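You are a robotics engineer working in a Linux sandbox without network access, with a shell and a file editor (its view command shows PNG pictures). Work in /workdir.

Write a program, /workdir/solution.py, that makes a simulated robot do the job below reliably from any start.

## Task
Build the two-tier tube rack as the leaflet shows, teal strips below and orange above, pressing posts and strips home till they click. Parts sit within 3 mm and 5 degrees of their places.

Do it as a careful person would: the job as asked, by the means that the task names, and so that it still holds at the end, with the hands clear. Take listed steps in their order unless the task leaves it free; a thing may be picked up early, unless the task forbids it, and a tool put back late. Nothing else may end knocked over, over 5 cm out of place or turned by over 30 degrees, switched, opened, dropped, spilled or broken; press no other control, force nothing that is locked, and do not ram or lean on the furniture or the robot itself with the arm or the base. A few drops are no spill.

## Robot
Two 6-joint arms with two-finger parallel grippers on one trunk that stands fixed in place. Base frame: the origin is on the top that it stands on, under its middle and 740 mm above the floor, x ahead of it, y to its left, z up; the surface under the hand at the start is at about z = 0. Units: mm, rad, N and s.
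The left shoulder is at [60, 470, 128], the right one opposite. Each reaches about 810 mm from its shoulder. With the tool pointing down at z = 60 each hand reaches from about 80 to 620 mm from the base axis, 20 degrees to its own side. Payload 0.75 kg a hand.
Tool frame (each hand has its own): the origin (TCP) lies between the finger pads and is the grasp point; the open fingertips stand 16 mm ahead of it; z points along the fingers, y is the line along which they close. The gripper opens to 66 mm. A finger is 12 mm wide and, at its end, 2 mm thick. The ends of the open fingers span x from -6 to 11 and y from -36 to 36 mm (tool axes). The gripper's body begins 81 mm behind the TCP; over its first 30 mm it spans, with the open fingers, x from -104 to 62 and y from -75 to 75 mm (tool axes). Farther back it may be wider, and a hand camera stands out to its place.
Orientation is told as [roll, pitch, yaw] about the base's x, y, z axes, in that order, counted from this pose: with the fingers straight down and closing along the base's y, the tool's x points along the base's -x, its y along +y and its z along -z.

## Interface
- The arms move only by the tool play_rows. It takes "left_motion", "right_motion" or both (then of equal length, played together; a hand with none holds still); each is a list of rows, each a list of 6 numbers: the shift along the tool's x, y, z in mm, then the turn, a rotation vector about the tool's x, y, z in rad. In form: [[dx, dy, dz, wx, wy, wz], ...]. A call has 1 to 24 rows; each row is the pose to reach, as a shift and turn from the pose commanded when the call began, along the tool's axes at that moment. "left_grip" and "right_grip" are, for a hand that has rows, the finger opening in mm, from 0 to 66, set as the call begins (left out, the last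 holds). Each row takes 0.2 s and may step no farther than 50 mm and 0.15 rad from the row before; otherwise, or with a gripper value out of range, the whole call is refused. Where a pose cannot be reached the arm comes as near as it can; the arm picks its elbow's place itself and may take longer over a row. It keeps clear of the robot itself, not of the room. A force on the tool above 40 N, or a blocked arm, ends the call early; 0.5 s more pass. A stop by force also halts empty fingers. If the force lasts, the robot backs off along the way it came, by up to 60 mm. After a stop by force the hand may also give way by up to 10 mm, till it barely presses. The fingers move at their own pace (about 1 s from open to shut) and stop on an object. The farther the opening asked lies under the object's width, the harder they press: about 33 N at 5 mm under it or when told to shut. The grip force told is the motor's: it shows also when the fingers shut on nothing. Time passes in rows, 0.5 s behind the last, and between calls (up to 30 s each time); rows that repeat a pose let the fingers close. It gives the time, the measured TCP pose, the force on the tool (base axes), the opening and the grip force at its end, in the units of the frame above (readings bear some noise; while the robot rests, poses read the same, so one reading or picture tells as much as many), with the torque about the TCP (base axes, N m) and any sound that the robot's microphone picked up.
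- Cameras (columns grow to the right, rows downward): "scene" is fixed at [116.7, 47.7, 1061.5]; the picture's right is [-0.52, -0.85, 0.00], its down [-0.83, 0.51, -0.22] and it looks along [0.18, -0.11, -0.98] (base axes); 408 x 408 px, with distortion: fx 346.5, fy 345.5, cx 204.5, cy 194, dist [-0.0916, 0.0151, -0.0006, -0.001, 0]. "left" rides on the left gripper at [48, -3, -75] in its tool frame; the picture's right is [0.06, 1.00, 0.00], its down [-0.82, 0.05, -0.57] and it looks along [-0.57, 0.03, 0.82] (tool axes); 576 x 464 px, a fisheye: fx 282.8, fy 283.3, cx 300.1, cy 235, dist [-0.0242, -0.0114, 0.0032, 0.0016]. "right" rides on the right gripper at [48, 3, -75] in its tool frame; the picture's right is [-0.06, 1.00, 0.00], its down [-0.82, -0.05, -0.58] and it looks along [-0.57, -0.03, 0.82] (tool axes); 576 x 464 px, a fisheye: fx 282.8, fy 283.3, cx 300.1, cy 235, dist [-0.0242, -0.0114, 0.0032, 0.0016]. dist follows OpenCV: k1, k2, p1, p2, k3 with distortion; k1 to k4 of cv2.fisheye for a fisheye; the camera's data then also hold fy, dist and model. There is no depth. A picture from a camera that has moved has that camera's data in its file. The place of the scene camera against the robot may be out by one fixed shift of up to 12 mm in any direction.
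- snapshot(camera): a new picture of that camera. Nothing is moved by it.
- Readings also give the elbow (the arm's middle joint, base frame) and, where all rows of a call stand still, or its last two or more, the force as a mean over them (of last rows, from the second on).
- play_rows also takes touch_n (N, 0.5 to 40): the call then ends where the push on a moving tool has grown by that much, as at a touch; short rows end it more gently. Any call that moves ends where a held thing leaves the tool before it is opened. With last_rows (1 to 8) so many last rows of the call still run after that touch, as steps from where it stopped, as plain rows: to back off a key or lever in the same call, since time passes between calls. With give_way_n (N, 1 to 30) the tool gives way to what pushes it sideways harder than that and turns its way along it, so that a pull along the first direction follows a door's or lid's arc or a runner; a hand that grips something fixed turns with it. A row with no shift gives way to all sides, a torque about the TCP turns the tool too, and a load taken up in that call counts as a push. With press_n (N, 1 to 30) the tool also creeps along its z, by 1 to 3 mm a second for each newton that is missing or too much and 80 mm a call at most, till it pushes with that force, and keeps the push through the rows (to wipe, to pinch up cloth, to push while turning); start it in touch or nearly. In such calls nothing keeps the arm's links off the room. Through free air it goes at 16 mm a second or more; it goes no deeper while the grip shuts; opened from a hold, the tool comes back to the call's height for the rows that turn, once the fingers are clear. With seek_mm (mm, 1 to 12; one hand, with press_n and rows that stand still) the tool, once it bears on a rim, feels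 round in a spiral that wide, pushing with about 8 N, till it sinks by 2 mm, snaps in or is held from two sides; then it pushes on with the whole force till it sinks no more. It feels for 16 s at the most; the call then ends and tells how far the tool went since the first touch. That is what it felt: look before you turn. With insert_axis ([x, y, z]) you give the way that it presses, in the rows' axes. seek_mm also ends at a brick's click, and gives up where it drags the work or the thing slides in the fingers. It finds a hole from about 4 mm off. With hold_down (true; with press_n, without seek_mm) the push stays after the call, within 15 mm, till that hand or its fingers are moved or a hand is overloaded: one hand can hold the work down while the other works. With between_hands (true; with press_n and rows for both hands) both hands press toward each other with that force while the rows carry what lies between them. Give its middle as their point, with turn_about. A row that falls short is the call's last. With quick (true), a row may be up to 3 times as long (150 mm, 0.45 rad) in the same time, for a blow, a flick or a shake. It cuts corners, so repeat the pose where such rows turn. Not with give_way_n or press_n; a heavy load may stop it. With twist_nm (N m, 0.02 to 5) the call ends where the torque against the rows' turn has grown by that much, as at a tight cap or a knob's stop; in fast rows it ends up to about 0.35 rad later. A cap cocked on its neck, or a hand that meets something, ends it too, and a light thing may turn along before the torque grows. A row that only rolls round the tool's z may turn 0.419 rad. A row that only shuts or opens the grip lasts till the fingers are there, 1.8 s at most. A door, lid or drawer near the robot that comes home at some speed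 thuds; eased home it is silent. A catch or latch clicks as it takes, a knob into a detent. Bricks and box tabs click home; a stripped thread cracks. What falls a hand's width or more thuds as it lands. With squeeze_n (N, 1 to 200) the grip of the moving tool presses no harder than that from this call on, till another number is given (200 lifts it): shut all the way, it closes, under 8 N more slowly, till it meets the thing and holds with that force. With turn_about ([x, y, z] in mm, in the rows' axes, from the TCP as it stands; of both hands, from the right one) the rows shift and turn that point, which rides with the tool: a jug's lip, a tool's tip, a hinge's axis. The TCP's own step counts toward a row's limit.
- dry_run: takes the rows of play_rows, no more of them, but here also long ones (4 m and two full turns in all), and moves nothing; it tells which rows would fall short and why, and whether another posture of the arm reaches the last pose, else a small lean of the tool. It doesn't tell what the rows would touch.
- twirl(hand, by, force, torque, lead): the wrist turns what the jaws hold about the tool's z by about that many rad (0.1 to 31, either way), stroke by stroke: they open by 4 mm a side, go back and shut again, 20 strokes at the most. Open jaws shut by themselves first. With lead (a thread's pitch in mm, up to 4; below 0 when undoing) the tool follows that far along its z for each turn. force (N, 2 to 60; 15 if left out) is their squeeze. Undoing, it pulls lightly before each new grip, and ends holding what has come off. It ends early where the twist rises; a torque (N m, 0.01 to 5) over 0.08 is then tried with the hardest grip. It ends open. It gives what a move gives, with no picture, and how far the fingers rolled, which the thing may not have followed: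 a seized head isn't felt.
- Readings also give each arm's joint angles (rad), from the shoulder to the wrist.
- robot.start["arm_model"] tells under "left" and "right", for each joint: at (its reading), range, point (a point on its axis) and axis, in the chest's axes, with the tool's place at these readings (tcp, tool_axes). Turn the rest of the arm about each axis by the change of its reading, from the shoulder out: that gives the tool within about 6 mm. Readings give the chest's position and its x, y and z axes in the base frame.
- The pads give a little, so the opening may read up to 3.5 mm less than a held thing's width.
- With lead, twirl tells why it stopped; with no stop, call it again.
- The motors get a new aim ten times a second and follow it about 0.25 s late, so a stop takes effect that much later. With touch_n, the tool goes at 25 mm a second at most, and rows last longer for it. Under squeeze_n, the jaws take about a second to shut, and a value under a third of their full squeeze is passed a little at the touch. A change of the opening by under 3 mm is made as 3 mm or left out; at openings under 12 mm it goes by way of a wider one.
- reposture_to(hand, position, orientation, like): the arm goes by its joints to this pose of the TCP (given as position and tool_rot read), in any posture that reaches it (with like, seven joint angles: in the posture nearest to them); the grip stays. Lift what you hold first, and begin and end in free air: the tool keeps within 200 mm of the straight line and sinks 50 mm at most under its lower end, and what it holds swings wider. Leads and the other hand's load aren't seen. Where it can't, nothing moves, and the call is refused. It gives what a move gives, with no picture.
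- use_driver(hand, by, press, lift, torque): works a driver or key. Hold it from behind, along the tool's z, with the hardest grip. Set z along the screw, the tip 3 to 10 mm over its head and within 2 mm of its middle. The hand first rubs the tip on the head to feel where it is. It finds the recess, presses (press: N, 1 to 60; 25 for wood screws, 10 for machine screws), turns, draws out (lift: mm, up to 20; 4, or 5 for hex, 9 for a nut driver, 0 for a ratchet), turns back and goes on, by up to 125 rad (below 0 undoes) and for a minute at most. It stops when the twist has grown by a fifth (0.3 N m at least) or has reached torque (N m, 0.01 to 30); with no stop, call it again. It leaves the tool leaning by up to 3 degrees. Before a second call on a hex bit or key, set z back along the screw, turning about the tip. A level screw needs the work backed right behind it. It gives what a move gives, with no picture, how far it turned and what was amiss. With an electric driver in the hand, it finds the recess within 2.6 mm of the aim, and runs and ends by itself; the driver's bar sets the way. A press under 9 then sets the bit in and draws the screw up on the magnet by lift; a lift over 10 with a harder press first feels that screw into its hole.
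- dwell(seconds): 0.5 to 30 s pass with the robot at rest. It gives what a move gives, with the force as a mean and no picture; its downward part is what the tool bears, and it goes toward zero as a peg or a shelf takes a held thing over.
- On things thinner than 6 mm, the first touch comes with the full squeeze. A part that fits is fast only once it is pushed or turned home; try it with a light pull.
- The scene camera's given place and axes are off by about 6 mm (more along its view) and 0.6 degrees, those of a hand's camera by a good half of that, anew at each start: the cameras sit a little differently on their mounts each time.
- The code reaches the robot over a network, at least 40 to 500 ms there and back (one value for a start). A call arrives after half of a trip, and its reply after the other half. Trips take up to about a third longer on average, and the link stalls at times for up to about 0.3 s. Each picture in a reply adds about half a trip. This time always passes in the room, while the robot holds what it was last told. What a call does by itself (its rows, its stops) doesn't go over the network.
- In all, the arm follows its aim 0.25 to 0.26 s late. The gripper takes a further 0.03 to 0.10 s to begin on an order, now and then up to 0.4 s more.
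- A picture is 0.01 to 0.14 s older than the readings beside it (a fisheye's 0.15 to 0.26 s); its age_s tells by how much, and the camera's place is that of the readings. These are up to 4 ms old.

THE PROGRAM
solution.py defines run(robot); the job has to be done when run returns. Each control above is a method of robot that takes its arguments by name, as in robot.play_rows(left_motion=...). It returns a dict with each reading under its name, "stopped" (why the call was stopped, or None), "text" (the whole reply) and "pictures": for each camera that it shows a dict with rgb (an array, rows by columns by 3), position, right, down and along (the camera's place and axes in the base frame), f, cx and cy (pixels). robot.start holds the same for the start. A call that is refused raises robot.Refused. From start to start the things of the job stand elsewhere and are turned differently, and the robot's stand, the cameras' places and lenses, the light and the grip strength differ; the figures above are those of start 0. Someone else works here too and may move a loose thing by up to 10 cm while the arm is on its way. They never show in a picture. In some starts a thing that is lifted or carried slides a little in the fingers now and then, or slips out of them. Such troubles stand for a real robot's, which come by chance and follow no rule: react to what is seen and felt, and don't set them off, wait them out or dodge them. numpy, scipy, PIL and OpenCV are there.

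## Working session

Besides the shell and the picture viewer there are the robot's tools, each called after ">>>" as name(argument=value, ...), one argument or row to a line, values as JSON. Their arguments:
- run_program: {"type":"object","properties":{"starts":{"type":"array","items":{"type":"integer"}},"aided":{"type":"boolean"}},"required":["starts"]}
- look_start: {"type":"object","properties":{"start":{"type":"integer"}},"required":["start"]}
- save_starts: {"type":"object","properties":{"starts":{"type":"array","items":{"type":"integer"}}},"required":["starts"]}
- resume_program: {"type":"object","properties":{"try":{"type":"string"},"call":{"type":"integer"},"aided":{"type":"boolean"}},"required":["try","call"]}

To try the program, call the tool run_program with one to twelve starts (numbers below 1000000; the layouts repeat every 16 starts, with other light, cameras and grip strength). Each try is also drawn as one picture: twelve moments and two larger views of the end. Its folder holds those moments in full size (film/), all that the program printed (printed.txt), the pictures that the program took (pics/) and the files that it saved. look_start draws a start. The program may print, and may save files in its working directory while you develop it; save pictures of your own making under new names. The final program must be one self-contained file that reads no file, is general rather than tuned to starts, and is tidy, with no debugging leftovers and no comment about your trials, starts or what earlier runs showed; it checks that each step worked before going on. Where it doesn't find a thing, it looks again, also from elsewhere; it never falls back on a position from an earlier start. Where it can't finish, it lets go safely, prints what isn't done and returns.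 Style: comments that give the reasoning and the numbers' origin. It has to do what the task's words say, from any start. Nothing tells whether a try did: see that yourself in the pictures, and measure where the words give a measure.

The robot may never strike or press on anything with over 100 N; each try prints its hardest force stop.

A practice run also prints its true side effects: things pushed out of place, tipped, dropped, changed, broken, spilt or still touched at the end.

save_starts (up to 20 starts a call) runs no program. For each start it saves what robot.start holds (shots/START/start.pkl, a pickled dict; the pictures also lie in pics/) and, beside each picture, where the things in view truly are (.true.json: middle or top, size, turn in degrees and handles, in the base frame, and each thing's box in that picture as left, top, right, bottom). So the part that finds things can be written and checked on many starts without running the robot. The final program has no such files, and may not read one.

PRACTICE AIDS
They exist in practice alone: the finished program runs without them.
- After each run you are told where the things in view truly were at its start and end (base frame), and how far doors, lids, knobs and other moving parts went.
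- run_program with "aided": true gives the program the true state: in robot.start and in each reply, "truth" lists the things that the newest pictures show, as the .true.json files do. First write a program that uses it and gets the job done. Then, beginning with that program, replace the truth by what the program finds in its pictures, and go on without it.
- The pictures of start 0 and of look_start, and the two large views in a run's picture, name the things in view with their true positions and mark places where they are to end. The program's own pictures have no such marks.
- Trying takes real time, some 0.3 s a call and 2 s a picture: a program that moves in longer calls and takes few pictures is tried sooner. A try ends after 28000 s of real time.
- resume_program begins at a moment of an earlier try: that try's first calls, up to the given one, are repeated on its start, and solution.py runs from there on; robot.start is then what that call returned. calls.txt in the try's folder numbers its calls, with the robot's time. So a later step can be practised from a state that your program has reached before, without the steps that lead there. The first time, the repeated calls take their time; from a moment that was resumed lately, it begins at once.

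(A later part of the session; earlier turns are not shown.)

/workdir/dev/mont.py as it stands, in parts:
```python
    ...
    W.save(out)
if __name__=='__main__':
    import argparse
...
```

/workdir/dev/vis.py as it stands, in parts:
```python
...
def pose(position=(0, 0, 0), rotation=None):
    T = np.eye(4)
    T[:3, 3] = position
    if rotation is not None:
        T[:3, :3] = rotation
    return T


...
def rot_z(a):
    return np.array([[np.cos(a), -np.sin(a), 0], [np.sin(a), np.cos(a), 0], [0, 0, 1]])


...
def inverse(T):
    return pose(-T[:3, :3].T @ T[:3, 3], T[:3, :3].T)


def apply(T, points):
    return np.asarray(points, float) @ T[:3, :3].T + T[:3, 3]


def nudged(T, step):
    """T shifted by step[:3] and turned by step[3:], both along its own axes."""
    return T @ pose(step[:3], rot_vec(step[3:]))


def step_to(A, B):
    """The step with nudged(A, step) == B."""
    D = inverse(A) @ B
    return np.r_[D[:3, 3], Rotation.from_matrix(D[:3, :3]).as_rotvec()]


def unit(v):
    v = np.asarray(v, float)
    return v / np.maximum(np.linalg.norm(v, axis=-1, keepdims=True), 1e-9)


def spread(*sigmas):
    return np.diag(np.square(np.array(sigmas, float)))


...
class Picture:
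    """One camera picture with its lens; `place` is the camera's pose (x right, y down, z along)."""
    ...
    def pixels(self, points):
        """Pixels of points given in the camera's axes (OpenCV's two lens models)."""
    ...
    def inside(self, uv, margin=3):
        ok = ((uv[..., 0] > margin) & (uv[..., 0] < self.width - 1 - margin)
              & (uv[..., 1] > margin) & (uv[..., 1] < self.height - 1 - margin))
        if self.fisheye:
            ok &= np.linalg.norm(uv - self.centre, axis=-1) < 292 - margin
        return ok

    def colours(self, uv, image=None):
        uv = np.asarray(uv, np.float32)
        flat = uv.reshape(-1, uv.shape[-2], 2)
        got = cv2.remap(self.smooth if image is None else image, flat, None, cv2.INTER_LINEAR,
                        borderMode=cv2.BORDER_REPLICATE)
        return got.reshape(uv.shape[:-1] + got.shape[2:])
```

View /workdir/pics/m.png

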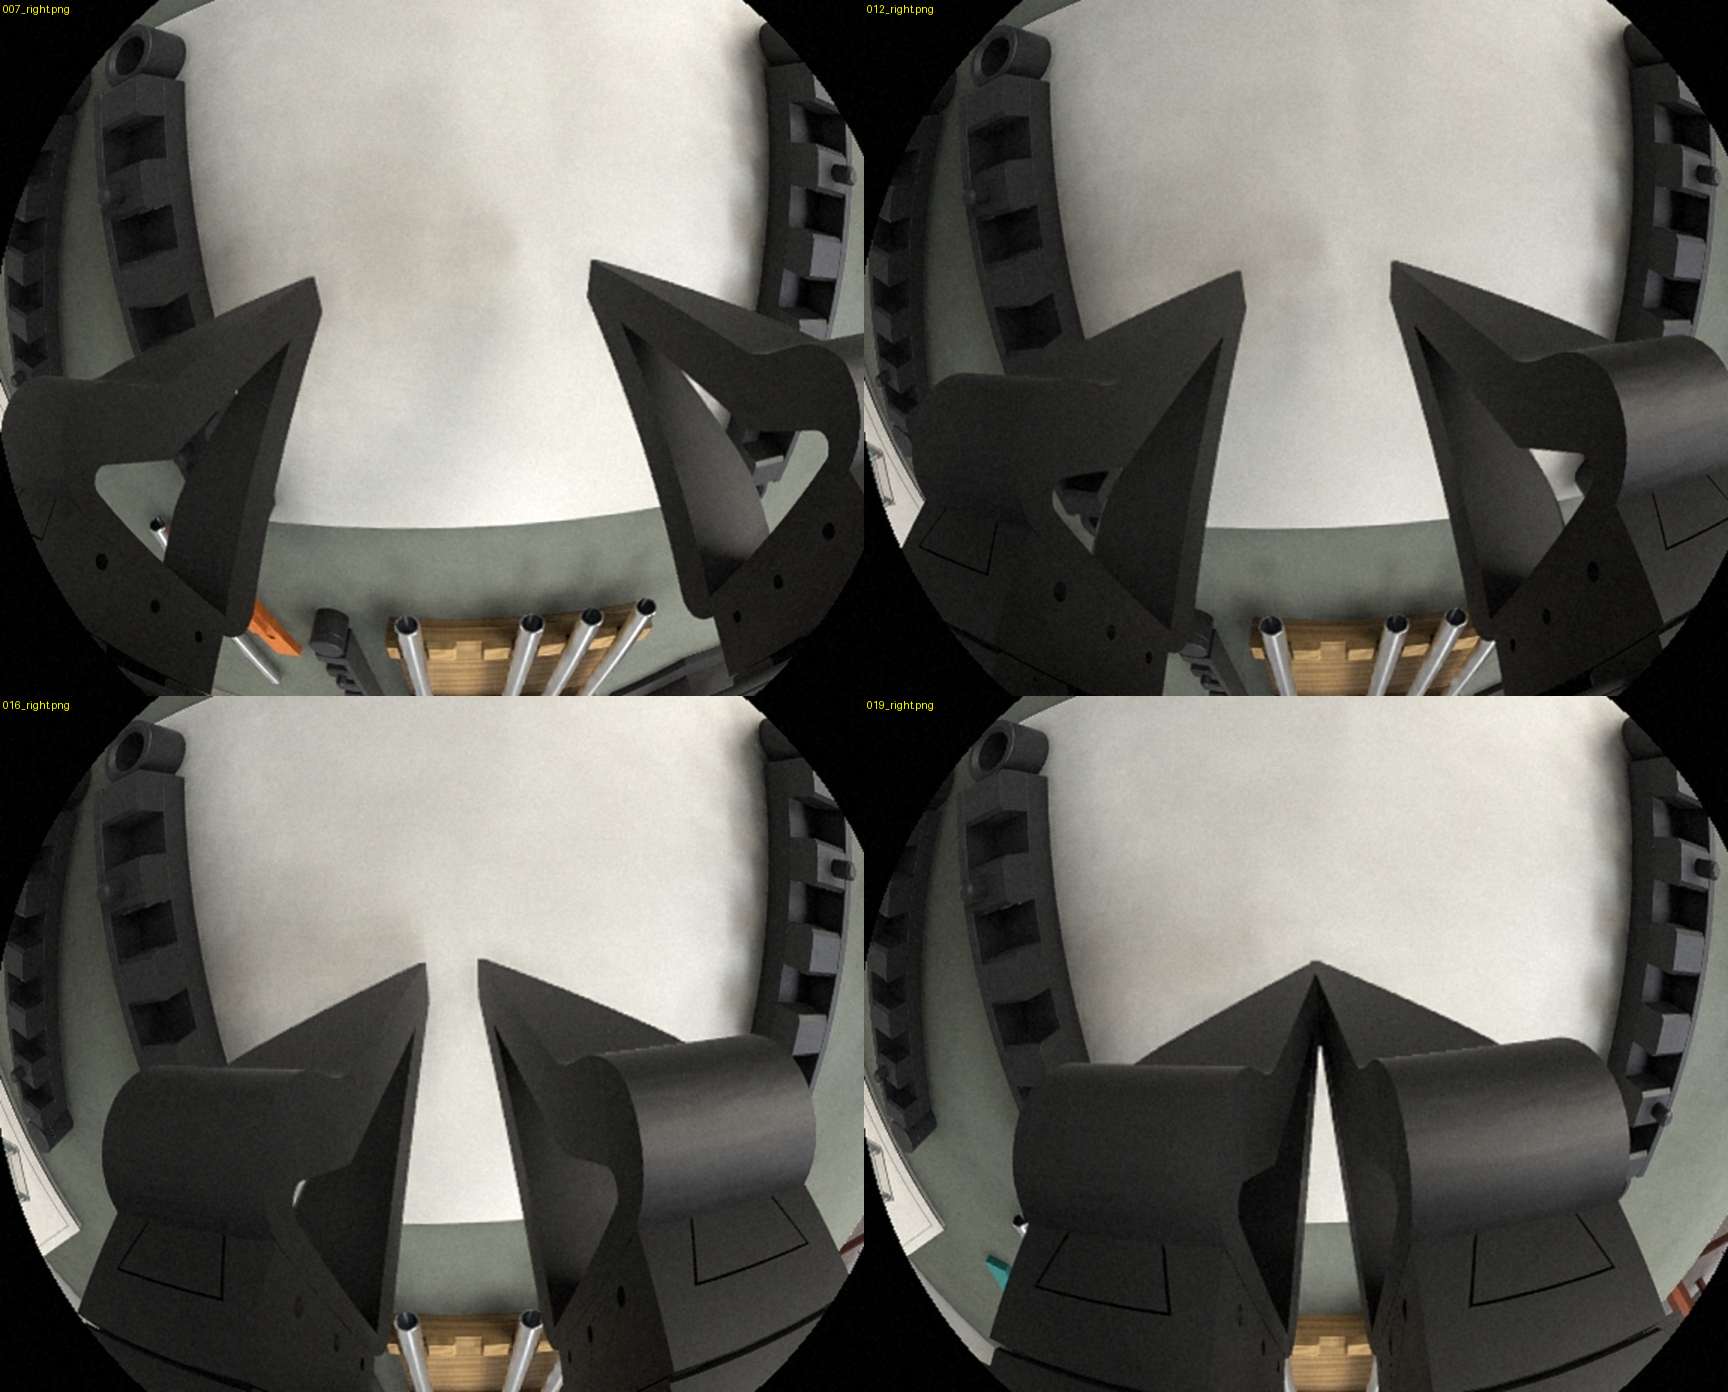

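```bash
cd /workdir; cat > dev/fit.py <<'E'


# ---------------------------------------------------------------- shapes

WHITE, BLACK, STEEL, TEAL, ORANGE, FINGER, NOTHING = range(7)
OUTLINE, RECESS, CREASE = range(3)   # an edge shows against what lies behind / a dark recess / its own side face


class Shape:
    """A part as boxes and upright cylinders (to tell what hides what), and as points on its edges."""

    def __init__(self, material):
        self.material = material
        self.boxes = np.zeros((0, 2, 3))
        self.cylinders = np.zeros((0, 5))    # x, y, radius, bottom, top
        self.flanks = np.zeros((0, 4))       # x, y, radius, z of points on a cylinder's outline
        self.edges = np.zeros((0, 13))       # point, tangent, into the main face, into the other face, kind

    def box(self, low, high):
        self.boxes = np.r_[self.boxes, [[np.minimum(low, high), np.maximum(low, high)]]]

    def cylinder(self, x, y, radius, bottom, top, points=0):
        self.cylinders = np.r_[self.cylinders, [[x, y, radius, bottom, top]]]
        for z in bottom + (top - bottom) * (np.arange(points) + 0.5) / max(points, 1):
            self.flanks = np.r_[self.flanks, [[x, y, radius, z]]]

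    def _add(self, *columns):
        n = len(columns[0])
        self.edges = np.r_[self.edges, np.column_stack(
            [np.broadcast_to(c, (n, 3)) for c in columns[:4]] + [np.full(n, columns[4])])]

    def line(self, a, b, main, other, points, kind=OUTLINE):
        a, b = np.array(a, float), np.array(b, float)
        self._add(a + np.outer((np.arange(points) + 0.5) / points, b - a), unit(b - a), main, other, kind)

    def arc(self, middle, radius, main, other, points, kind=OUTLINE, span=(0, 2 * np.pi)):
        """Like line, on a level circle; the faces' directions are given as (outward, upward)."""
        a = span[0] + (span[1] - span[0]) * (np.arange(points) + 0.5) / points
        out = np.column_stack([np.cos(a), np.sin(a), 0 * a])
        up = np.array([0, 0, 1.0])
        self._add(middle + radius * out, np.cross(up, out), main[0] * out + main[1] * up,
                  other[0] * out + other[1] * up, kind)

    def edges_from(self, eye):
        """The edge points, with those of the cylinders' outlines as they are seen from `eye`."""
        if not len(self.flanks):
            return self.edges
        x, y, r, z = np.tile(self.flanks, (2, 1)).T
        side = np.repeat([1, -1], len(self.flanks))
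        a = np.arctan2(eye[1] - y, eye[0] - x) + side * np.arccos(
            np.minimum(r / np.hypot(eye[0] - x, eye[1] - y), 1))
        out = np.column_stack([np.cos(a), np.sin(a), 0 * a])
        points = np.column_stack([x, y, z]) + r[:, None] * out
        return np.r_[self.edges, np.column_stack([points, np.tile([0, 0, 1], (len(a), 1)), -out, -out, 0 * a])]

    def hits(self, eye, rays, shrink=0.2):
        """How far along each ray (in ray lengths) the part begins; it is shrunk so as not to hide its own edges."""
        rays = np.where(np.abs(rays) < 1e-9, 1e-9, rays)
        first = np.full(len(rays), np.inf)
        if len(self.boxes):
            a = (self.boxes[:, 0] + shrink - eye) / rays[:, None]
            b = (self.boxes[:, 1] - shrink - eye) / rays[:, None]
            enter, leave = np.minimum(a, b).max(2), np.maximum(a, b).min(2)
            first = np.where((enter < leave) & (enter > 0), enter, np.inf).min(1)
        if len(self.cylinders):
            x, y, r, bottom, top = self.cylinders.T
            dx, dy, dz = rays.T[:, :, None]
            square = dx * dx + dy * dy
            mid = ((x - eye[0]) * dx + (y - eye[1]) * dy) / square
            half = mid * mid - ((x - eye[0]) ** 2 + (y - eye[1]) ** 2 - (r - shrink) ** 2) / square
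            root = np.sqrt(np.maximum(half, 0))
            a, b = (bottom + shrink - eye[2]) / dz, (top - shrink - eye[2]) / dz
            enter = np.maximum(mid - root, np.minimum(a, b))
            leave = np.minimum(mid + root, np.maximum(a, b))
            first = np.minimum(first, np.where((half > 0) & (enter < leave) & (enter > 0), enter, np.inf).min(1))
        return first


X, Y, Z = np.eye(3)


# ---------------------------------------------------------------- fitting shapes to a picture

class Body:
    """Shapes that move as one, with their pose and its covariance (steps as in `nudged`).

    A body that is `carried` has its pose in the camera's axes. One with no covariance stays where it
    is, and one that is not `traced` only hides others.
    """

    def __init__(self, pieces, place, cov=None, carried=False, traced=True):
        self.pieces, self.place, self.cov = pieces, place, cov
        self.carried, self.traced = carried, traced
        self.seen, self.support = 0, 0.0


GREY = np.full(3, 1 / 3)
HUE = {TEAL: np.array([-1.0, 0.5, 0.5]), ORANGE: np.array([1.0, -0.3, -0.7])}


def contrast(material, behind, kind, folded):
    """The colour step expected from an edge's far side to its main face: (usable, direction or 0 for any)."""
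    step = np.zeros((len(kind), 3))
    alike = behind == material
    if material == STEEL:
        return ~folded, step
    if material in HUE:
        step[:] = np.where(alike[:, None], GREY, HUE[material])
        return ~alike | (kind != OUTLINE), step
    if material == WHITE:
        step[:] = GREY
        return behind != STEEL, step
    if material == FINGER:
        step[:] = -GREY
        return behind != BLACK, step
    step[:] = np.where(alike[:, None], GREY, -GREY)
    for hue in HUE:
        step[behind == hue] = -HUE[hue]
    return np.where(alike, kind == RECESS, behind != STEEL), step


def visible_edges(picture, camera, bodies, mask=None):
    """The edge points that the camera should see: where, across which direction, and how they move."""
    to_camera = inverse(camera)
    frames = [b.place if b.carried else to_camera @ b.place for b in bodies]
    solids = [(shape, frames[i] @ local) for i, b in enumerate(bodies) for shape, local in b.pieces]
    owners = [i for i, b in enumerate(bodies) for _ in b.pieces]
    rows = []
    for k, (shape, T) in enumerate(solids):
        if bodies[owners[k]].traced:
            e = shape.edges_from(inverse(T)[:3, 3])
            turned = (e[:, :12].reshape(-1, 4, 3) @ T[:3, :3].T).reshape(-1, 12)
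            turned[:, :3] += T[:3, 3]
            rows.append(np.column_stack([turned, e[:, 12], np.full(len(e), k), np.arange(len(e))]))
    e = np.concatenate(rows)
    uv = picture.pixels(e[:, :3])
    keep = picture.inside(uv) & (e[:, 2] > 15)
    material = np.array([shape.material for shape, _ in solids])
    if mask is not None:
        at = np.clip(uv, 0, [picture.width - 1, picture.height - 1]).astype(int)
        keep &= (mask[at[:, 1], at[:, 0]] == 0) | (material[e[:, 13].astype(int)] == FINGER)
    e, uv = e[keep], uv[keep]
    points, piece = e[:, :3], e[:, 13].astype(int)

    depth = np.array([shape.hits(inverse(T)[:3, 3], points @ T[:3, :3]) for shape, T in solids])
    behind = np.where(np.isfinite(depth.min(0)), material[depth.argmin(0)], NOTHING)
    lens = np.stack([picture.pixels(points + 0.1 * axis) - uv for axis in np.eye(3)], -1) / 0.1
    along = np.einsum("nij,nj->ni", lens, e[:, 3:6])
    across = unit(along[:, ::-1] * [1, -1])
    slope = np.einsum("ni,nij->nj", across, lens)
    sign = np.where((slope * e[:, 6:9]).sum(1) < 0, -1.0, 1.0)[:, None]
    across, slope = across * sign, slope * sign
    folded = (slope * e[:, 9:12]).sum(1) < 0
    # An edge seen end on has no direction in the picture.
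    keep = (depth.min(0) > 0.9995) & (np.linalg.norm(along, axis=1) > 0.3 * np.linalg.norm(slope, axis=1))
    step = np.zeros((len(e), 3))
    for m in set(material[piece]):
        mine = material[piece] == m
        usable, step[mine] = contrast(m, behind[mine], e[mine, 12], folded[mine])
        keep[mine] &= usable
    owner = np.array(owners)[piece]

    moves = np.zeros((len(e), 1 + len(bodies), 6))
    for i, body in enumerate(bodies):
        mine = owner == i
        g = slope[mine] @ frames[i][:3, :3]
        moves[mine, 1 + i] = np.c_[g, np.cross(apply(inverse(frames[i]), points[mine]), g)]
        if not body.carried:
            moves[mine, 0] = -np.c_[slope[mine], np.cross(points[mine], slope[mine])]
    found = dict(uv=uv, across=across, step=step, owner=owner, moves=moves, slope=slope, piece=piece,
                 index=e[:, 14].astype(int), points=points, behind=behind)
    return {name: value[keep] for name, value in found.items()}


def edge_strength(picture, edges, reach):
    """For each edge point, the expected kind of contrast at whole pixels up to `reach` across it."""
    s = np.arange(-reach - 1, reach + 2)
    line = edges["uv"][:, None] + s[None, :, None] * edges["across"][:, None]
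    along = edges["across"][:, None, ::-1] * [1, -1]
    colour = sum(picture.colours(line + t * along) for t in (-1.3, 0, 1.3)) / 3
    change = (colour[:, 2:] - colour[:, :-2]) / 2
    strength = np.maximum(np.einsum("nsc,nc->ns", change, edges["step"]), 0)
    free = ~edges["step"].any(1)
    strength[free] = np.sqrt((change[free] ** 2).mean(2))
    return strength * picture.inside(line[:, 1:-1], 0)


def edge_peaks(strength):
    """Peaks of each profile: a weight of 0 to 1 at its pixel, and its exact offset."""
    left, mid, right = strength[:, :-2], strength[:, 1:-1], strength[:, 2:]
    peak = (mid > left) & (mid >= right)
    offset = np.arange(mid.shape[1]) - mid.shape[1] // 2 + peak * 0.5 * (right - left) / np.maximum(
        2 * mid - left - right, 1e-6)
    # Grain gives slopes of about 1 grey level a pixel; 4 is a clear edge. Weak peaks beside strong ones count less.
    nearby = cv2.dilate(mid.astype(np.float32), np.ones((1, 9), np.uint8))
    return peak * mid ** 2 / (mid ** 2 + 3.0 ** 2) * np.sqrt(mid / np.maximum(nearby, 1e-6)), offset


def best_step(moves, weight, offset, start, rng):
    """The step, in units of the prior, that lays most edge points on peaks; tried from many random ones."""
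    n, size = moves.shape
    reach = weight.shape[1] // 2
    grid = np.arange(-reach, reach + 0.01, 0.5)
    steps = np.r_[np.zeros((1, size)), rng.normal(size=(150, size)) * rng.uniform(0.2, 1.3, (150, 1)) - start]
    rows = np.arange(n) * len(grid)
    for blur, kept in ((3.0, 60), (1.8, 16), (1.0, 1)):
        if blur > reach / 2.5 and kept > 1:
            continue
        near = np.exp(-0.5 * ((grid - np.arange(-reach, reach + 1)[:, None]) / blur) ** 2)
        mass = weight @ near
        pull = ((weight * offset) @ near - mass * grid) / (mass + 0.3)
        gain = np.log(1 + np.minimum(mass, 1) / 0.3)
        worth = 0.35 / blur ** 2
        solve = np.linalg.inv(0.5 * worth * moves.T @ moves + np.eye(size))
        for _ in range(7):
            at = np.clip(np.rint((steps @ moves.T + reach) * 2), 0, len(grid) - 1).astype(int) + rows
            steps = steps + (worth * pull.ravel()[at] @ moves - steps - start) @ solve
        shift = steps @ moves.T
        at = np.clip(np.rint((shift + reach) * 2), 0, len(grid) - 1).astype(int) + rows
        score = 0.35 * (gain.ravel()[at] * (np.abs(shift) < reach)).sum(1) - 0.5 * ((steps + start) ** 2).sum(1)
        steps = steps[np.argsort(-score)[:kept]]
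    return steps[0]


def nearest_peaks(weight, offset, shift, blur):
    """For each edge point the best peak near `shift`: its offset, and how far it is to be trusted."""
    close = weight / (1 + ((offset - shift[:, None]) / blur) ** 2) ** 2
    best = close.argmax(1)
    rows = np.arange(len(best))
    return offset[rows, best], close[rows, best]


def align(picture, camera, camera_cov, bodies, mask=None, searches=2):
    """Fits the camera's and the bodies' poses to the picture's edges, each held by its covariance.

    The bodies are changed in place. Returns the camera's pose and the covariance of all steps, the
    camera's first.
    """
    covs = [camera_cov] + [np.zeros((6, 6)) if b.cov is None else b.cov for b in bodies]
    root = np.zeros((6 * len(covs), 6 * len(covs)))
    for i, cov in enumerate(covs):
        values, vectors = np.linalg.eigh(cov)
        root[6 * i:6 * i + 6, 6 * i:6 * i + 6] = vectors * np.sqrt(np.maximum(values, 0))
    root = root[:, np.abs(root).sum(0) > 0]
    priors = [camera] + [b.place for b in bodies]
    state, rng = np.zeros(root.shape[1]), np.random.default_rng(0)
    normal = np.eye(len(state))
    for turn in range(searches + 2):
        edges = visible_edges(picture, camera, bodies, mask)
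        if len(edges["uv"]) < 8:
            for body in bodies:
                body.seen, body.support = 0, 0.0
            break
        moves = edges["moves"].reshape(len(edges["uv"]), -1) @ root
        doubt = np.percentile(np.linalg.norm(moves, axis=1), 80)
        reach = int(np.clip(2.5 * doubt / (1 + turn), 5, 45)) if turn < searches else 5
        weight, offset = edge_peaks(edge_strength(picture, edges, reach))
        step = best_step(moves, weight, offset, state, rng) if turn < searches else np.zeros(len(state))
        for blur in (1.5, 1.2, 1.0, 1.0):
            target, trust = nearest_peaks(weight, offset, moves @ step, blur)
            # Neighbouring points err alike, so each counts as if it were good to 1 pixel only.
            normal = moves.T @ (trust[:, None] * moves) + np.eye(len(state))
            step = np.linalg.solve(normal, moves.T @ (trust * target) - state)
        state = state + step
        poses = [nudged(T, s) for T, s in zip(priors, (root @ state).reshape(-1, 6))]
        camera = poses[0]
        for i, body in enumerate(bodies):
            mine = edges["owner"] == i
            body.place, body.seen = poses[1 + i], int(mine.sum())
            body.support = float((trust[mine] > 0.25).mean()) if mine.any() else 0.0
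    return camera, root @ np.linalg.solve(normal, root.T)
E
cat > dev/geo.py <<'E'
exec(open('/workdir/dev/vis.py').read()); exec(open('/workdir/dev/fit.py').read())
import pickle
np.set_printoptions(precision=2,suppress=True,linewidth=170)
G=dict(px=122,py=104,pz=6,pr=12,rx=105,xi=-9,xo=9,xw=6,Lh=76,H=28,hf=12,pitch=29,pw=7.2,by=87,br=10.4,bh=28,sr=7.3,piny=43.5,pinx=0,pinr=2.5,ph=34,
       uxi=-9,uxo=9,uxw=6,uH=28,uhf=12,ubr=10.4,ubh=28,sl=76,sw=10,st=6,hl=30,hw=5.5,hh=14,hy=43.5,hr=3,hx=0,hox=0)
def plate(g):
    s=Shape(WHITE); a,b,z,r=g['px'],g['py'],g['pz'],g['pr']
    s.box((-a,-b+r,0),(a,b-r,z)); s.box((-a+r,-b,0),(a-r,b,z))
    for k in (1,-1):
        s.line((k*a,-b+r,z),(k*a,b-r,z),-k*X,-Z,30); s.line((-a+r,k*b,z),(a-r,k*b,z),-k*Y,-Z,36)
    for i,(u,v) in enumerate([(1,1),(-1,1),(-1,-1),(1,-1)]):
        s.arc((u*(a-r),v*(b-r),z),r,(-1,0),(0,-1),4,span=(i*np.pi/2,(i+1)*np.pi/2))
    return s
def rail(g,low):
    u='' if low else 'u'
    xi,xo,xw,H,hf,br,bh=[g[u+k] for k in 'xi xo xw H hf br bh'.split()]; L=g['Lh']; s=Shape(BLACK)
    s.box((xi,-L,0),(xo,L,hf)); s.box((xw,-L,0),(xo,L,H))
    ys=np.r_[-L,np.add.outer(np.arange(-2,3)*g['pitch'],[-g['pw'],g['pw']]).ravel(),L]
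    for a,b in ys.reshape(-1,2):
        s.box((xi,a,0),(xo,b,H)); s.line((xi,a+1,H),(xi,b-1,H),X,-Z,3)
    for a,b in ys[1:-1].reshape(-1,2):
        s.line((xi,a+1,hf),(xi,b-1,hf),X,-Z,3); s.line((xw,a+1,H),(xw,b-1,H),X,-Z,3,RECESS)
        for y,k in ((a,-1),(b,1)):
            s.line((xi+1,y,H),(xw-1,y,H),k*Y,-Z,3,RECESS); s.line((xi,y,hf+1),(xi,y,H-1),k*Y,X,3,RECESS)
    s.line((xo,-L,H),(xo,L,H),-X,-Z,26); s.line((xo,-L,0),(xo,L,0),Z,-X,26); s.line((xi,-L,0),(xi,L,0),Z,X,26)
    for k in (1,-1):
        s.line((xi,k*L,H),(xo,k*L,H),-k*Y,-Z,6)
        s.line((xi,k*L,2),(xi,k*L,H-2),-k*Y,X,4); s.line((xo,k*L,2),(xo,k*L,H-2),-k*Y,-X,4)
        y=k*g['by']; s.cylinder(0,y,br,0,bh,6)
        s.arc((0,y,bh),br,(-1,0),(0,-1),18); s.arc((0,y,0),br,(0,1),(-1,0),18)
        if low: s.arc((0,y,bh),g['sr'],(1,0),(0,-1),14,RECESS)
        s.cylinder(g['pinx'],k*g['piny'],g['pinr'],H-1,g['ph'],3); s.arc((g['pinx'],k*g['piny'],g['ph']),g['pinr']-0.5,(-1,0),(0,-1),8)
    return s
def strip(g,mat=TEAL):
    s=Shape(mat)
    for a,b,z0,z1,n,ox in ((g['sw'],g['sl'],0,g['st'],26,0),(g['hw'],g['hl'],g['st']-1,g['hh'],12,g['hox'])):
        s.box((ox-a,-b,z0),(ox+a,b,z1))
        for k in (1,-1):
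            s.line((ox+k*a,-b,z1),(ox+k*a,b,z1),-k*X,-Z,n,CREASE); s.line((ox-a+1,k*b,z1),(ox+a-1,k*b,z1),-k*Y,-Z,6,CREASE)
            if z0==0: s.line((k*a,-b,0),(k*a,b,0),Z,-k*X,n); s.line((-a+1,k*b,0),(a-1,k*b,0),Z,-k*Y,6)
    for k in (1,-1): s.arc((g['hx'],k*g['hy'],g['st']),g['hr'],(1,0),(0,-1),10,RECESS)
    return s
def base(g):
    r=rail(g,True)
    return [(plate(g),pose()),(r,pose((g['rx'],0,g['pz']))),(r,pose((-g['rx'],0,g['pz']),rot_z(np.pi)))]
def draw(pic,cam,bodies,mask=None,sc=2,gain=1.0):
    im=cv2.resize(np.clip((pic.rgb*gain/255),0,1)**0.75*255,None,fx=sc,fy=sc,interpolation=cv2.INTER_CUBIC).clip(0,255).astype('uint8')
    e=visible_edges(pic,cam,bodies,mask)
    if len(e['uv']):
        w,o=edge_peaks(edge_strength(pic,e,5)); t,tr=nearest_peaks(w,o,np.zeros(len(w)),1.0)
        for u,a,q in zip(e['uv'],e['across'],tr):
            c=(u+0.5)*sc-0.5; d=a[::-1]*[1,-1]*1.5
            cv2.line(im,tuple(((c-d)*16).astype(int).tolist()),tuple(((c+d)*16).astype(int).tolist()),(0,255,0) if q>0.25 else (255,0,0),1,cv2.LINE_AA,4)
    return im
def tile(ims,out,cols=2):
    h=max(i.shape[0] for i in ims); w=max(i.shape[1] for i in ims)
    W=np.zeros((h*((len(ims)+cols-1)//cols),w*cols,3),'uint8')
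    for k,i in enumerate(ims): W[k//cols*h:k//cols*h+i.shape[0],k%cols*w:k%cols*w+i.shape[1]]=i
    cv2.imwrite(out,W[...,::-1])
def mask66():
    m=np.zeros((464,576),'uint8')
    cv2.fillPoly(m,[np.array([(222,172),(230,215),(180,420),(160,464),(0,464),(0,240),(70,240)]),np.array([(385,163),(378,200),(450,410),(470,464),(576,464),(576,215),(500,222)])],1)
    return m
E
cat > dev/ba0.py <<'E'
exec(open('/workdir/dev/geo.py').read())
import time
L=pickle.load(open('/workdir/dev/geo10.pkl','rb')); M=mask66(); ims=[]; cams=[]
off=np.zeros(6)
for i,l in enumerate(L):
    p=Picture(l['pic']); b=Body(base(G),pose((277,22,0),rot_z(np.radians(-1))))
    t=time.time()
    c,C=align(p,nudged(p.place,off),spread(8,8,8,.04,.04,.04),[b],M,searches=3)
    s=step_to(p.place,c); cams.append(c)
    if b.support>0.5 and b.seen>150: off=0.5*off+0.5*s
    if i%4==0: print(i,b.seen,round(b.support,2),s[:3],np.degrees(s[3:]),'%.2fs'%(time.time()-t))
    if i in (0,3,16,28): ims.append(draw(p,c,[b],M,1.5))
tile(ims,'/workdir/pics/m.png'); pickle.dump(cams,open('/workdir/dev/cams0.pkl','wb'))
E
python3 dev/ba0.py
```

```text
0 448 0.57 [ 3.97 -0.12 -0.57] [-0.16  0.68  1.02] 0.06s
4 436 0.53 [8.06 3.97 3.29] [-0.18  0.15  0.43] 0.04s
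8 408 0.5 [ 6.21 -2.59  1.67] [-3.07  0.2   0.55] 0.04s
12 488 0.45 [ 5.36  4.66 -1.88] [0.76 1.24 2.09] 0.05s
16 386 0.43 [ 5.55  2.34 -2.81] [1.69 0.86 0.75] 0.04s
20 424 0.47 [ 9.35  3.67 -1.26] [ 1.   -0.52  0.05] 0.04s
24 218 0.44 [ 7.3   7.05 10.51] [ 0.56 -0.11  0.28] 0.02s
28 219 0.48 [-0.87  3.44  0.74] [0.42 2.42 2.44] 0.03s
32 227 0.41 [ 0.06  8.17 -0.17] [1.45 2.61 3.32] 0.03s
36 139 0.68 [5.43 3.57 3.73] [0.31 0.2  0.37] 0.02s
40 18 0.28 [3.38 2.52 3.04] [-0.55  0.65  1.19] 0.01s
44 98 0.69 [ 7.69  2.21 -1.69] [ 0.03 -0.05  0.1 ] 0.02s
48 152 0.55 [ 6.72  5.93 -0.1 ] [0.67 0.01 0.47] 0.02s
```

View /workdir/pics/m.png

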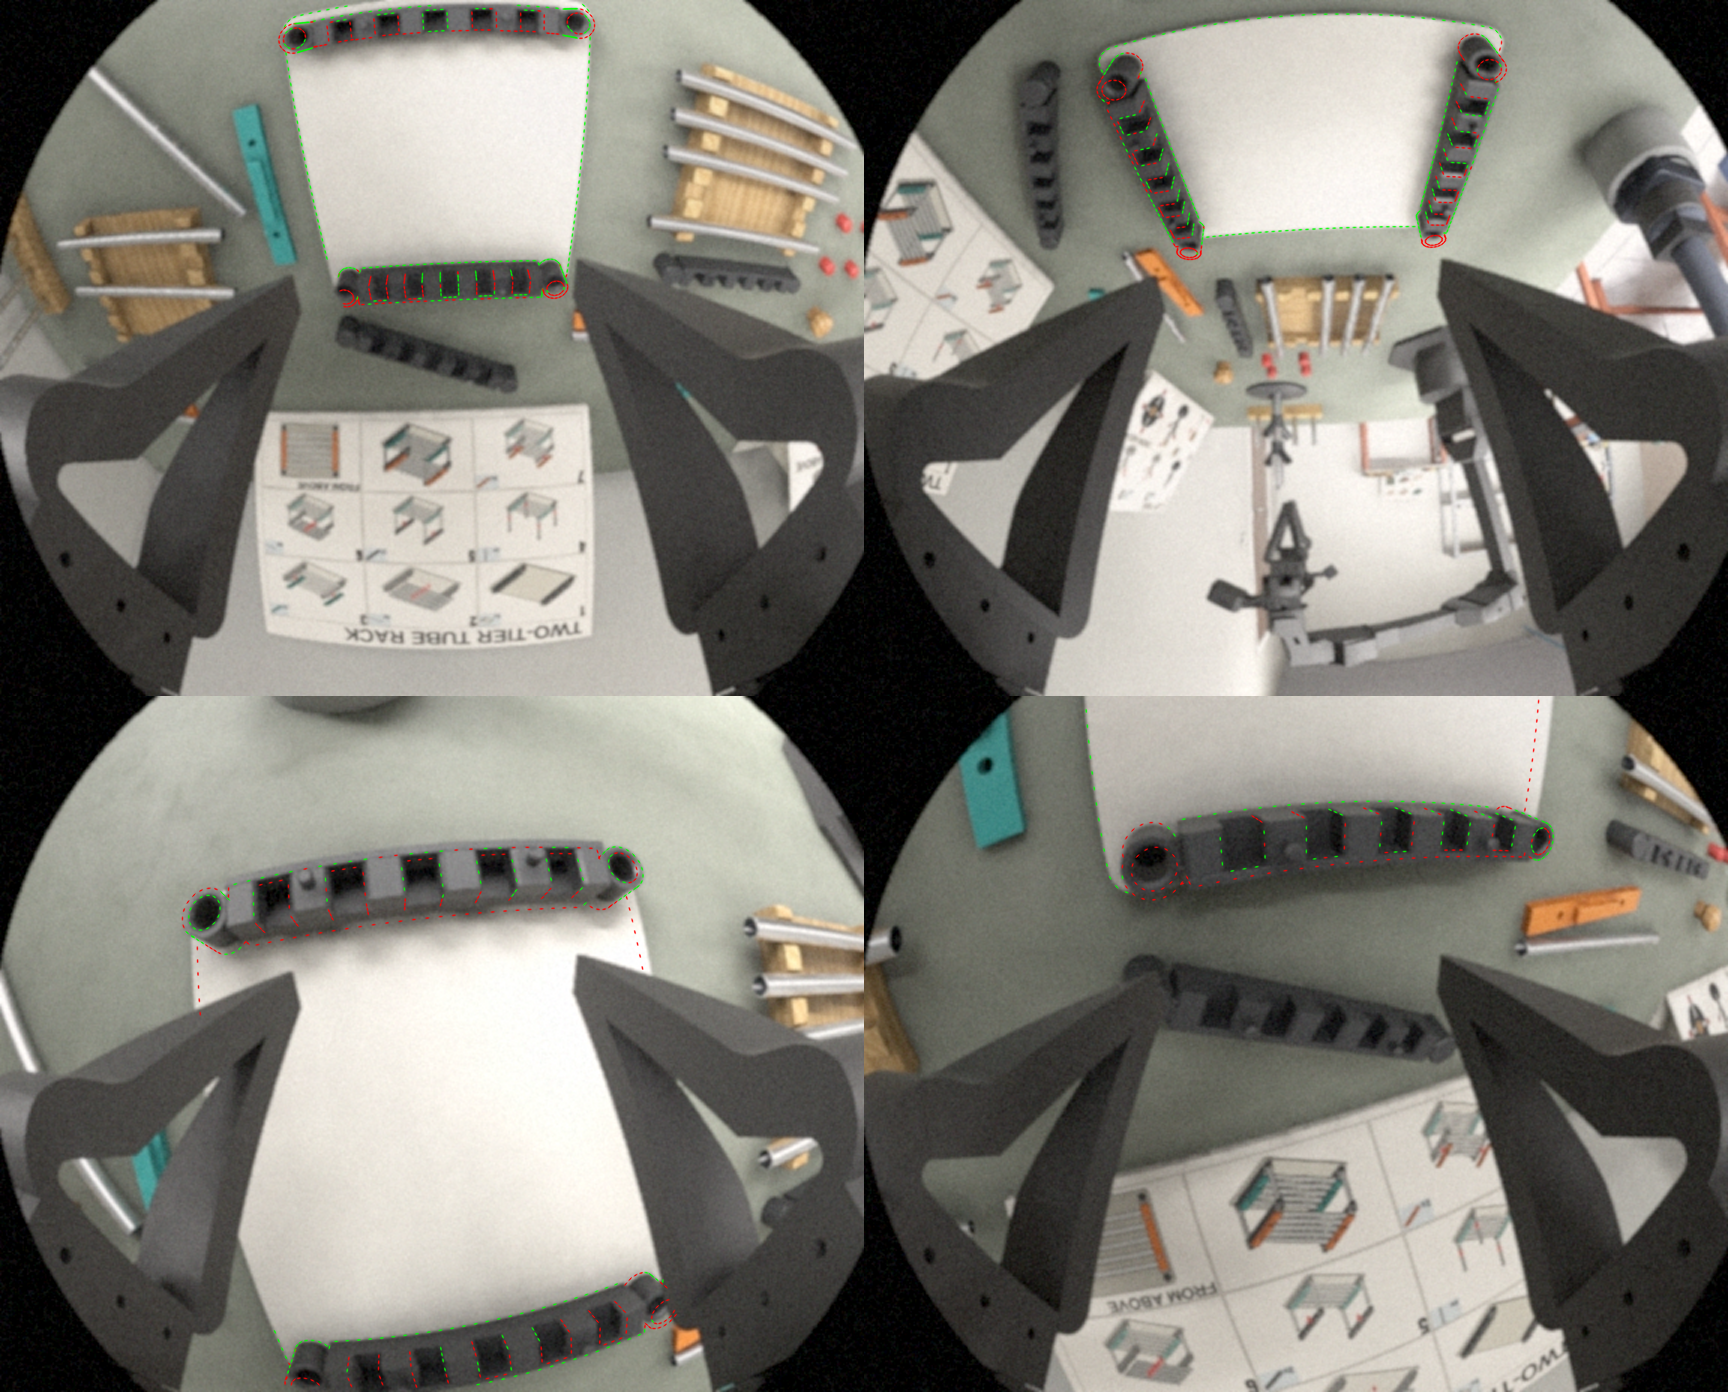

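```bash
cd /workdir; cat > dev/ba1.py <<'E'
exec(open('/workdir/dev/geo.py').read())
L=pickle.load(open('/workdir/dev/geo10.pkl','rb')); M=mask66()
pics=[Picture(l['pic']) for l in L]
G.update(by=85,br=9.5,pitch=27.5,pw=6.8,xi=-10,xo=10,xw=7,Lh=75,piny=41.5,sr=6.8,bh=27)
keys='pz pr rx xi xo xw Lh H hf pitch pw by br bh sr piny pinx pinr'.split()
B=pose((277,22,0),rot_z(np.radians(-1)))
def ba(keys,mk,free,rounds,cams,use,sig=2.0,search=True):
    # mk(G)-> list of piece lists; free: list of [pose,cov] per body
    for it in range(rounds):
        models=[mk(G)]+[mk({**G,k:G[k]+0.1}) for k in keys]
        nb=len(free); n=len(keys)+6*nb; H=np.zeros((n,n)); g=np.zeros(n); sup=[]; res=[]
        for i in use:
            p=pics[i]; bs=[Body(m,f[0]) for m,f in zip(models[0],free)]
            C0=spread(3,3,3,.02,.02,.02)
            cams[i],_=align(p,cams[i],C0,bs,M,searches=1 if search else 0)
            e=visible_edges(p,cams[i],bs,M)
            if len(e['uv'])<60: continue
            w,o=edge_peaks(edge_strength(p,e,7)); t,tr=nearest_peaks(w,o,np.zeros(len(w)),max(0.8,3.0*0.75**it))
            sup.append((tr>0.25).mean()); res+=list(t[tr>0.25])
            def pts(m):
                P=np.zeros((len(t),3)); k=0
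                for pcs,f in zip(m,free):
                    for s,loc in pcs:
                        T=inverse(cams[i])@f[0]@loc; me=e['piece']==k; k+=1
                        if me.any(): P[me]=apply(T,s.edges_from(inverse(T)[:3,3])[e['index'][me],:3])
                return P
            P0=pts(models[0]); Jg=np.column_stack([((pts(m)-P0)*e['slope']).sum(1)/0.1 for m in models[1:]]+[e['moves'][:,1:].reshape(len(t),-1)])
            Jc=e['moves'][:,0]; W=tr[:,None]
            A=Jc.T@(W*Jc)+np.linalg.inv(C0); Bm=Jc.T@(W*Jg); Ai=np.linalg.inv(A)
            H+=Jg.T@(W*Jg)-Bm.T@Ai@Bm; g+=Jg.T@(tr*t)-Bm.T@Ai@(Jc.T@(tr*t))
        H+=np.diag(np.r_[np.full(len(keys),1/sig**2),np.concatenate([1/(np.diag(f[1])+1e-14) for f in free])])
        d=np.linalg.solve(H,g)
        for k,x in zip(keys,d): G[k]+=1.3*x
        for j,f in enumerate(free): f[0]=nudged(f[0],d[len(keys)+6*j:][:6])
        if it%4==3: print(it,'sup %.2f rms %.2f'%(np.mean(sup),np.std(res)),' '.join('%s=%.2f'%(k,G[k]) for k in keys))
    print('sd',np.sqrt(np.diag(np.linalg.inv(H)))[:len(keys)])
if __name__=='__main__':
    cams=[]
    for p in pics:
        b=Body(base(G),B); c,_=align(p,nudged(p.place,np.array([6,3,1,0.01,0.01,0.01])),spread(4,4,4,.02,.02,.02),[b],M,searches=2); cams.append(c)
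    keys.remove('pz')
    ba(keys,lambda g:[base(g)],[[B,np.zeros((6,6))]],20,cams,range(34))
    pickle.dump((G,cams),open('/workdir/dev/cams1.pkl','wb'))
    tile([draw(pics[i],cams[i],[Body(base(G),B)],M,3,1.3)[:600,300:1500] for i in (15,16,17,31)],'/workdir/pics/m.png',1)
E
time python3 dev/ba1.py
```

```text
3 sup 0.81 rms 0.42 pr=12.71 rx=104.91 xi=-9.93 xo=9.86 xw=5.95 Lh=75.55 H=24.67 hf=11.50 pitch=27.93 pw=6.58 by=86.97 br=10.05 bh=20.29 sr=7.61 piny=40.71 pinx=-3.32 pinr=2.35
7 sup 0.74 rms 0.30 pr=12.61 rx=104.99 xi=-9.97 xo=9.83 xw=5.91 Lh=75.57 H=24.60 hf=11.29 pitch=27.95 pw=6.56 by=86.99 br=10.11 bh=19.95 sr=7.35 piny=40.67 pinx=-3.13 pinr=2.42
11 sup 0.74 rms 0.30 pr=12.61 rx=104.99 xi=-9.97 xo=9.84 xw=5.91 Lh=75.55 H=24.60 hf=11.27 pitch=27.94 pw=6.56 by=86.97 br=10.14 bh=19.71 sr=7.10 piny=40.66 pinx=-3.00 pinr=2.49
15 sup 0.74 rms 0.30 pr=12.60 rx=104.98 xi=-9.96 xo=9.86 xw=5.93 Lh=75.55 H=24.60 hf=11.23 pitch=27.94 pw=6.56 by=86.94 br=10.18 bh=19.42 sr=6.78 piny=40.66 pinx=-2.98 pinr=2.51
19 sup 0.75 rms 0.30 pr=12.61 rx=104.98 xi=-9.95 xo=9.87 xw=5.94 Lh=75.55 H=24.59 hf=11.21 pitch=27.94 pw=6.56 by=86.89 br=10.23 bh=18.98 sr=6.34 piny=40.67 pinx=-2.96 pinr=2.51
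sd [0.28 0.04 0.04 0.04 0.05 0.09 0.06 0.21 0.02 0.02 0.04 0.03 0.07 0.04 0.3  0.37 0.24]
real	0m18.852s
user	0m31.542s
sys	0m1.202s
```

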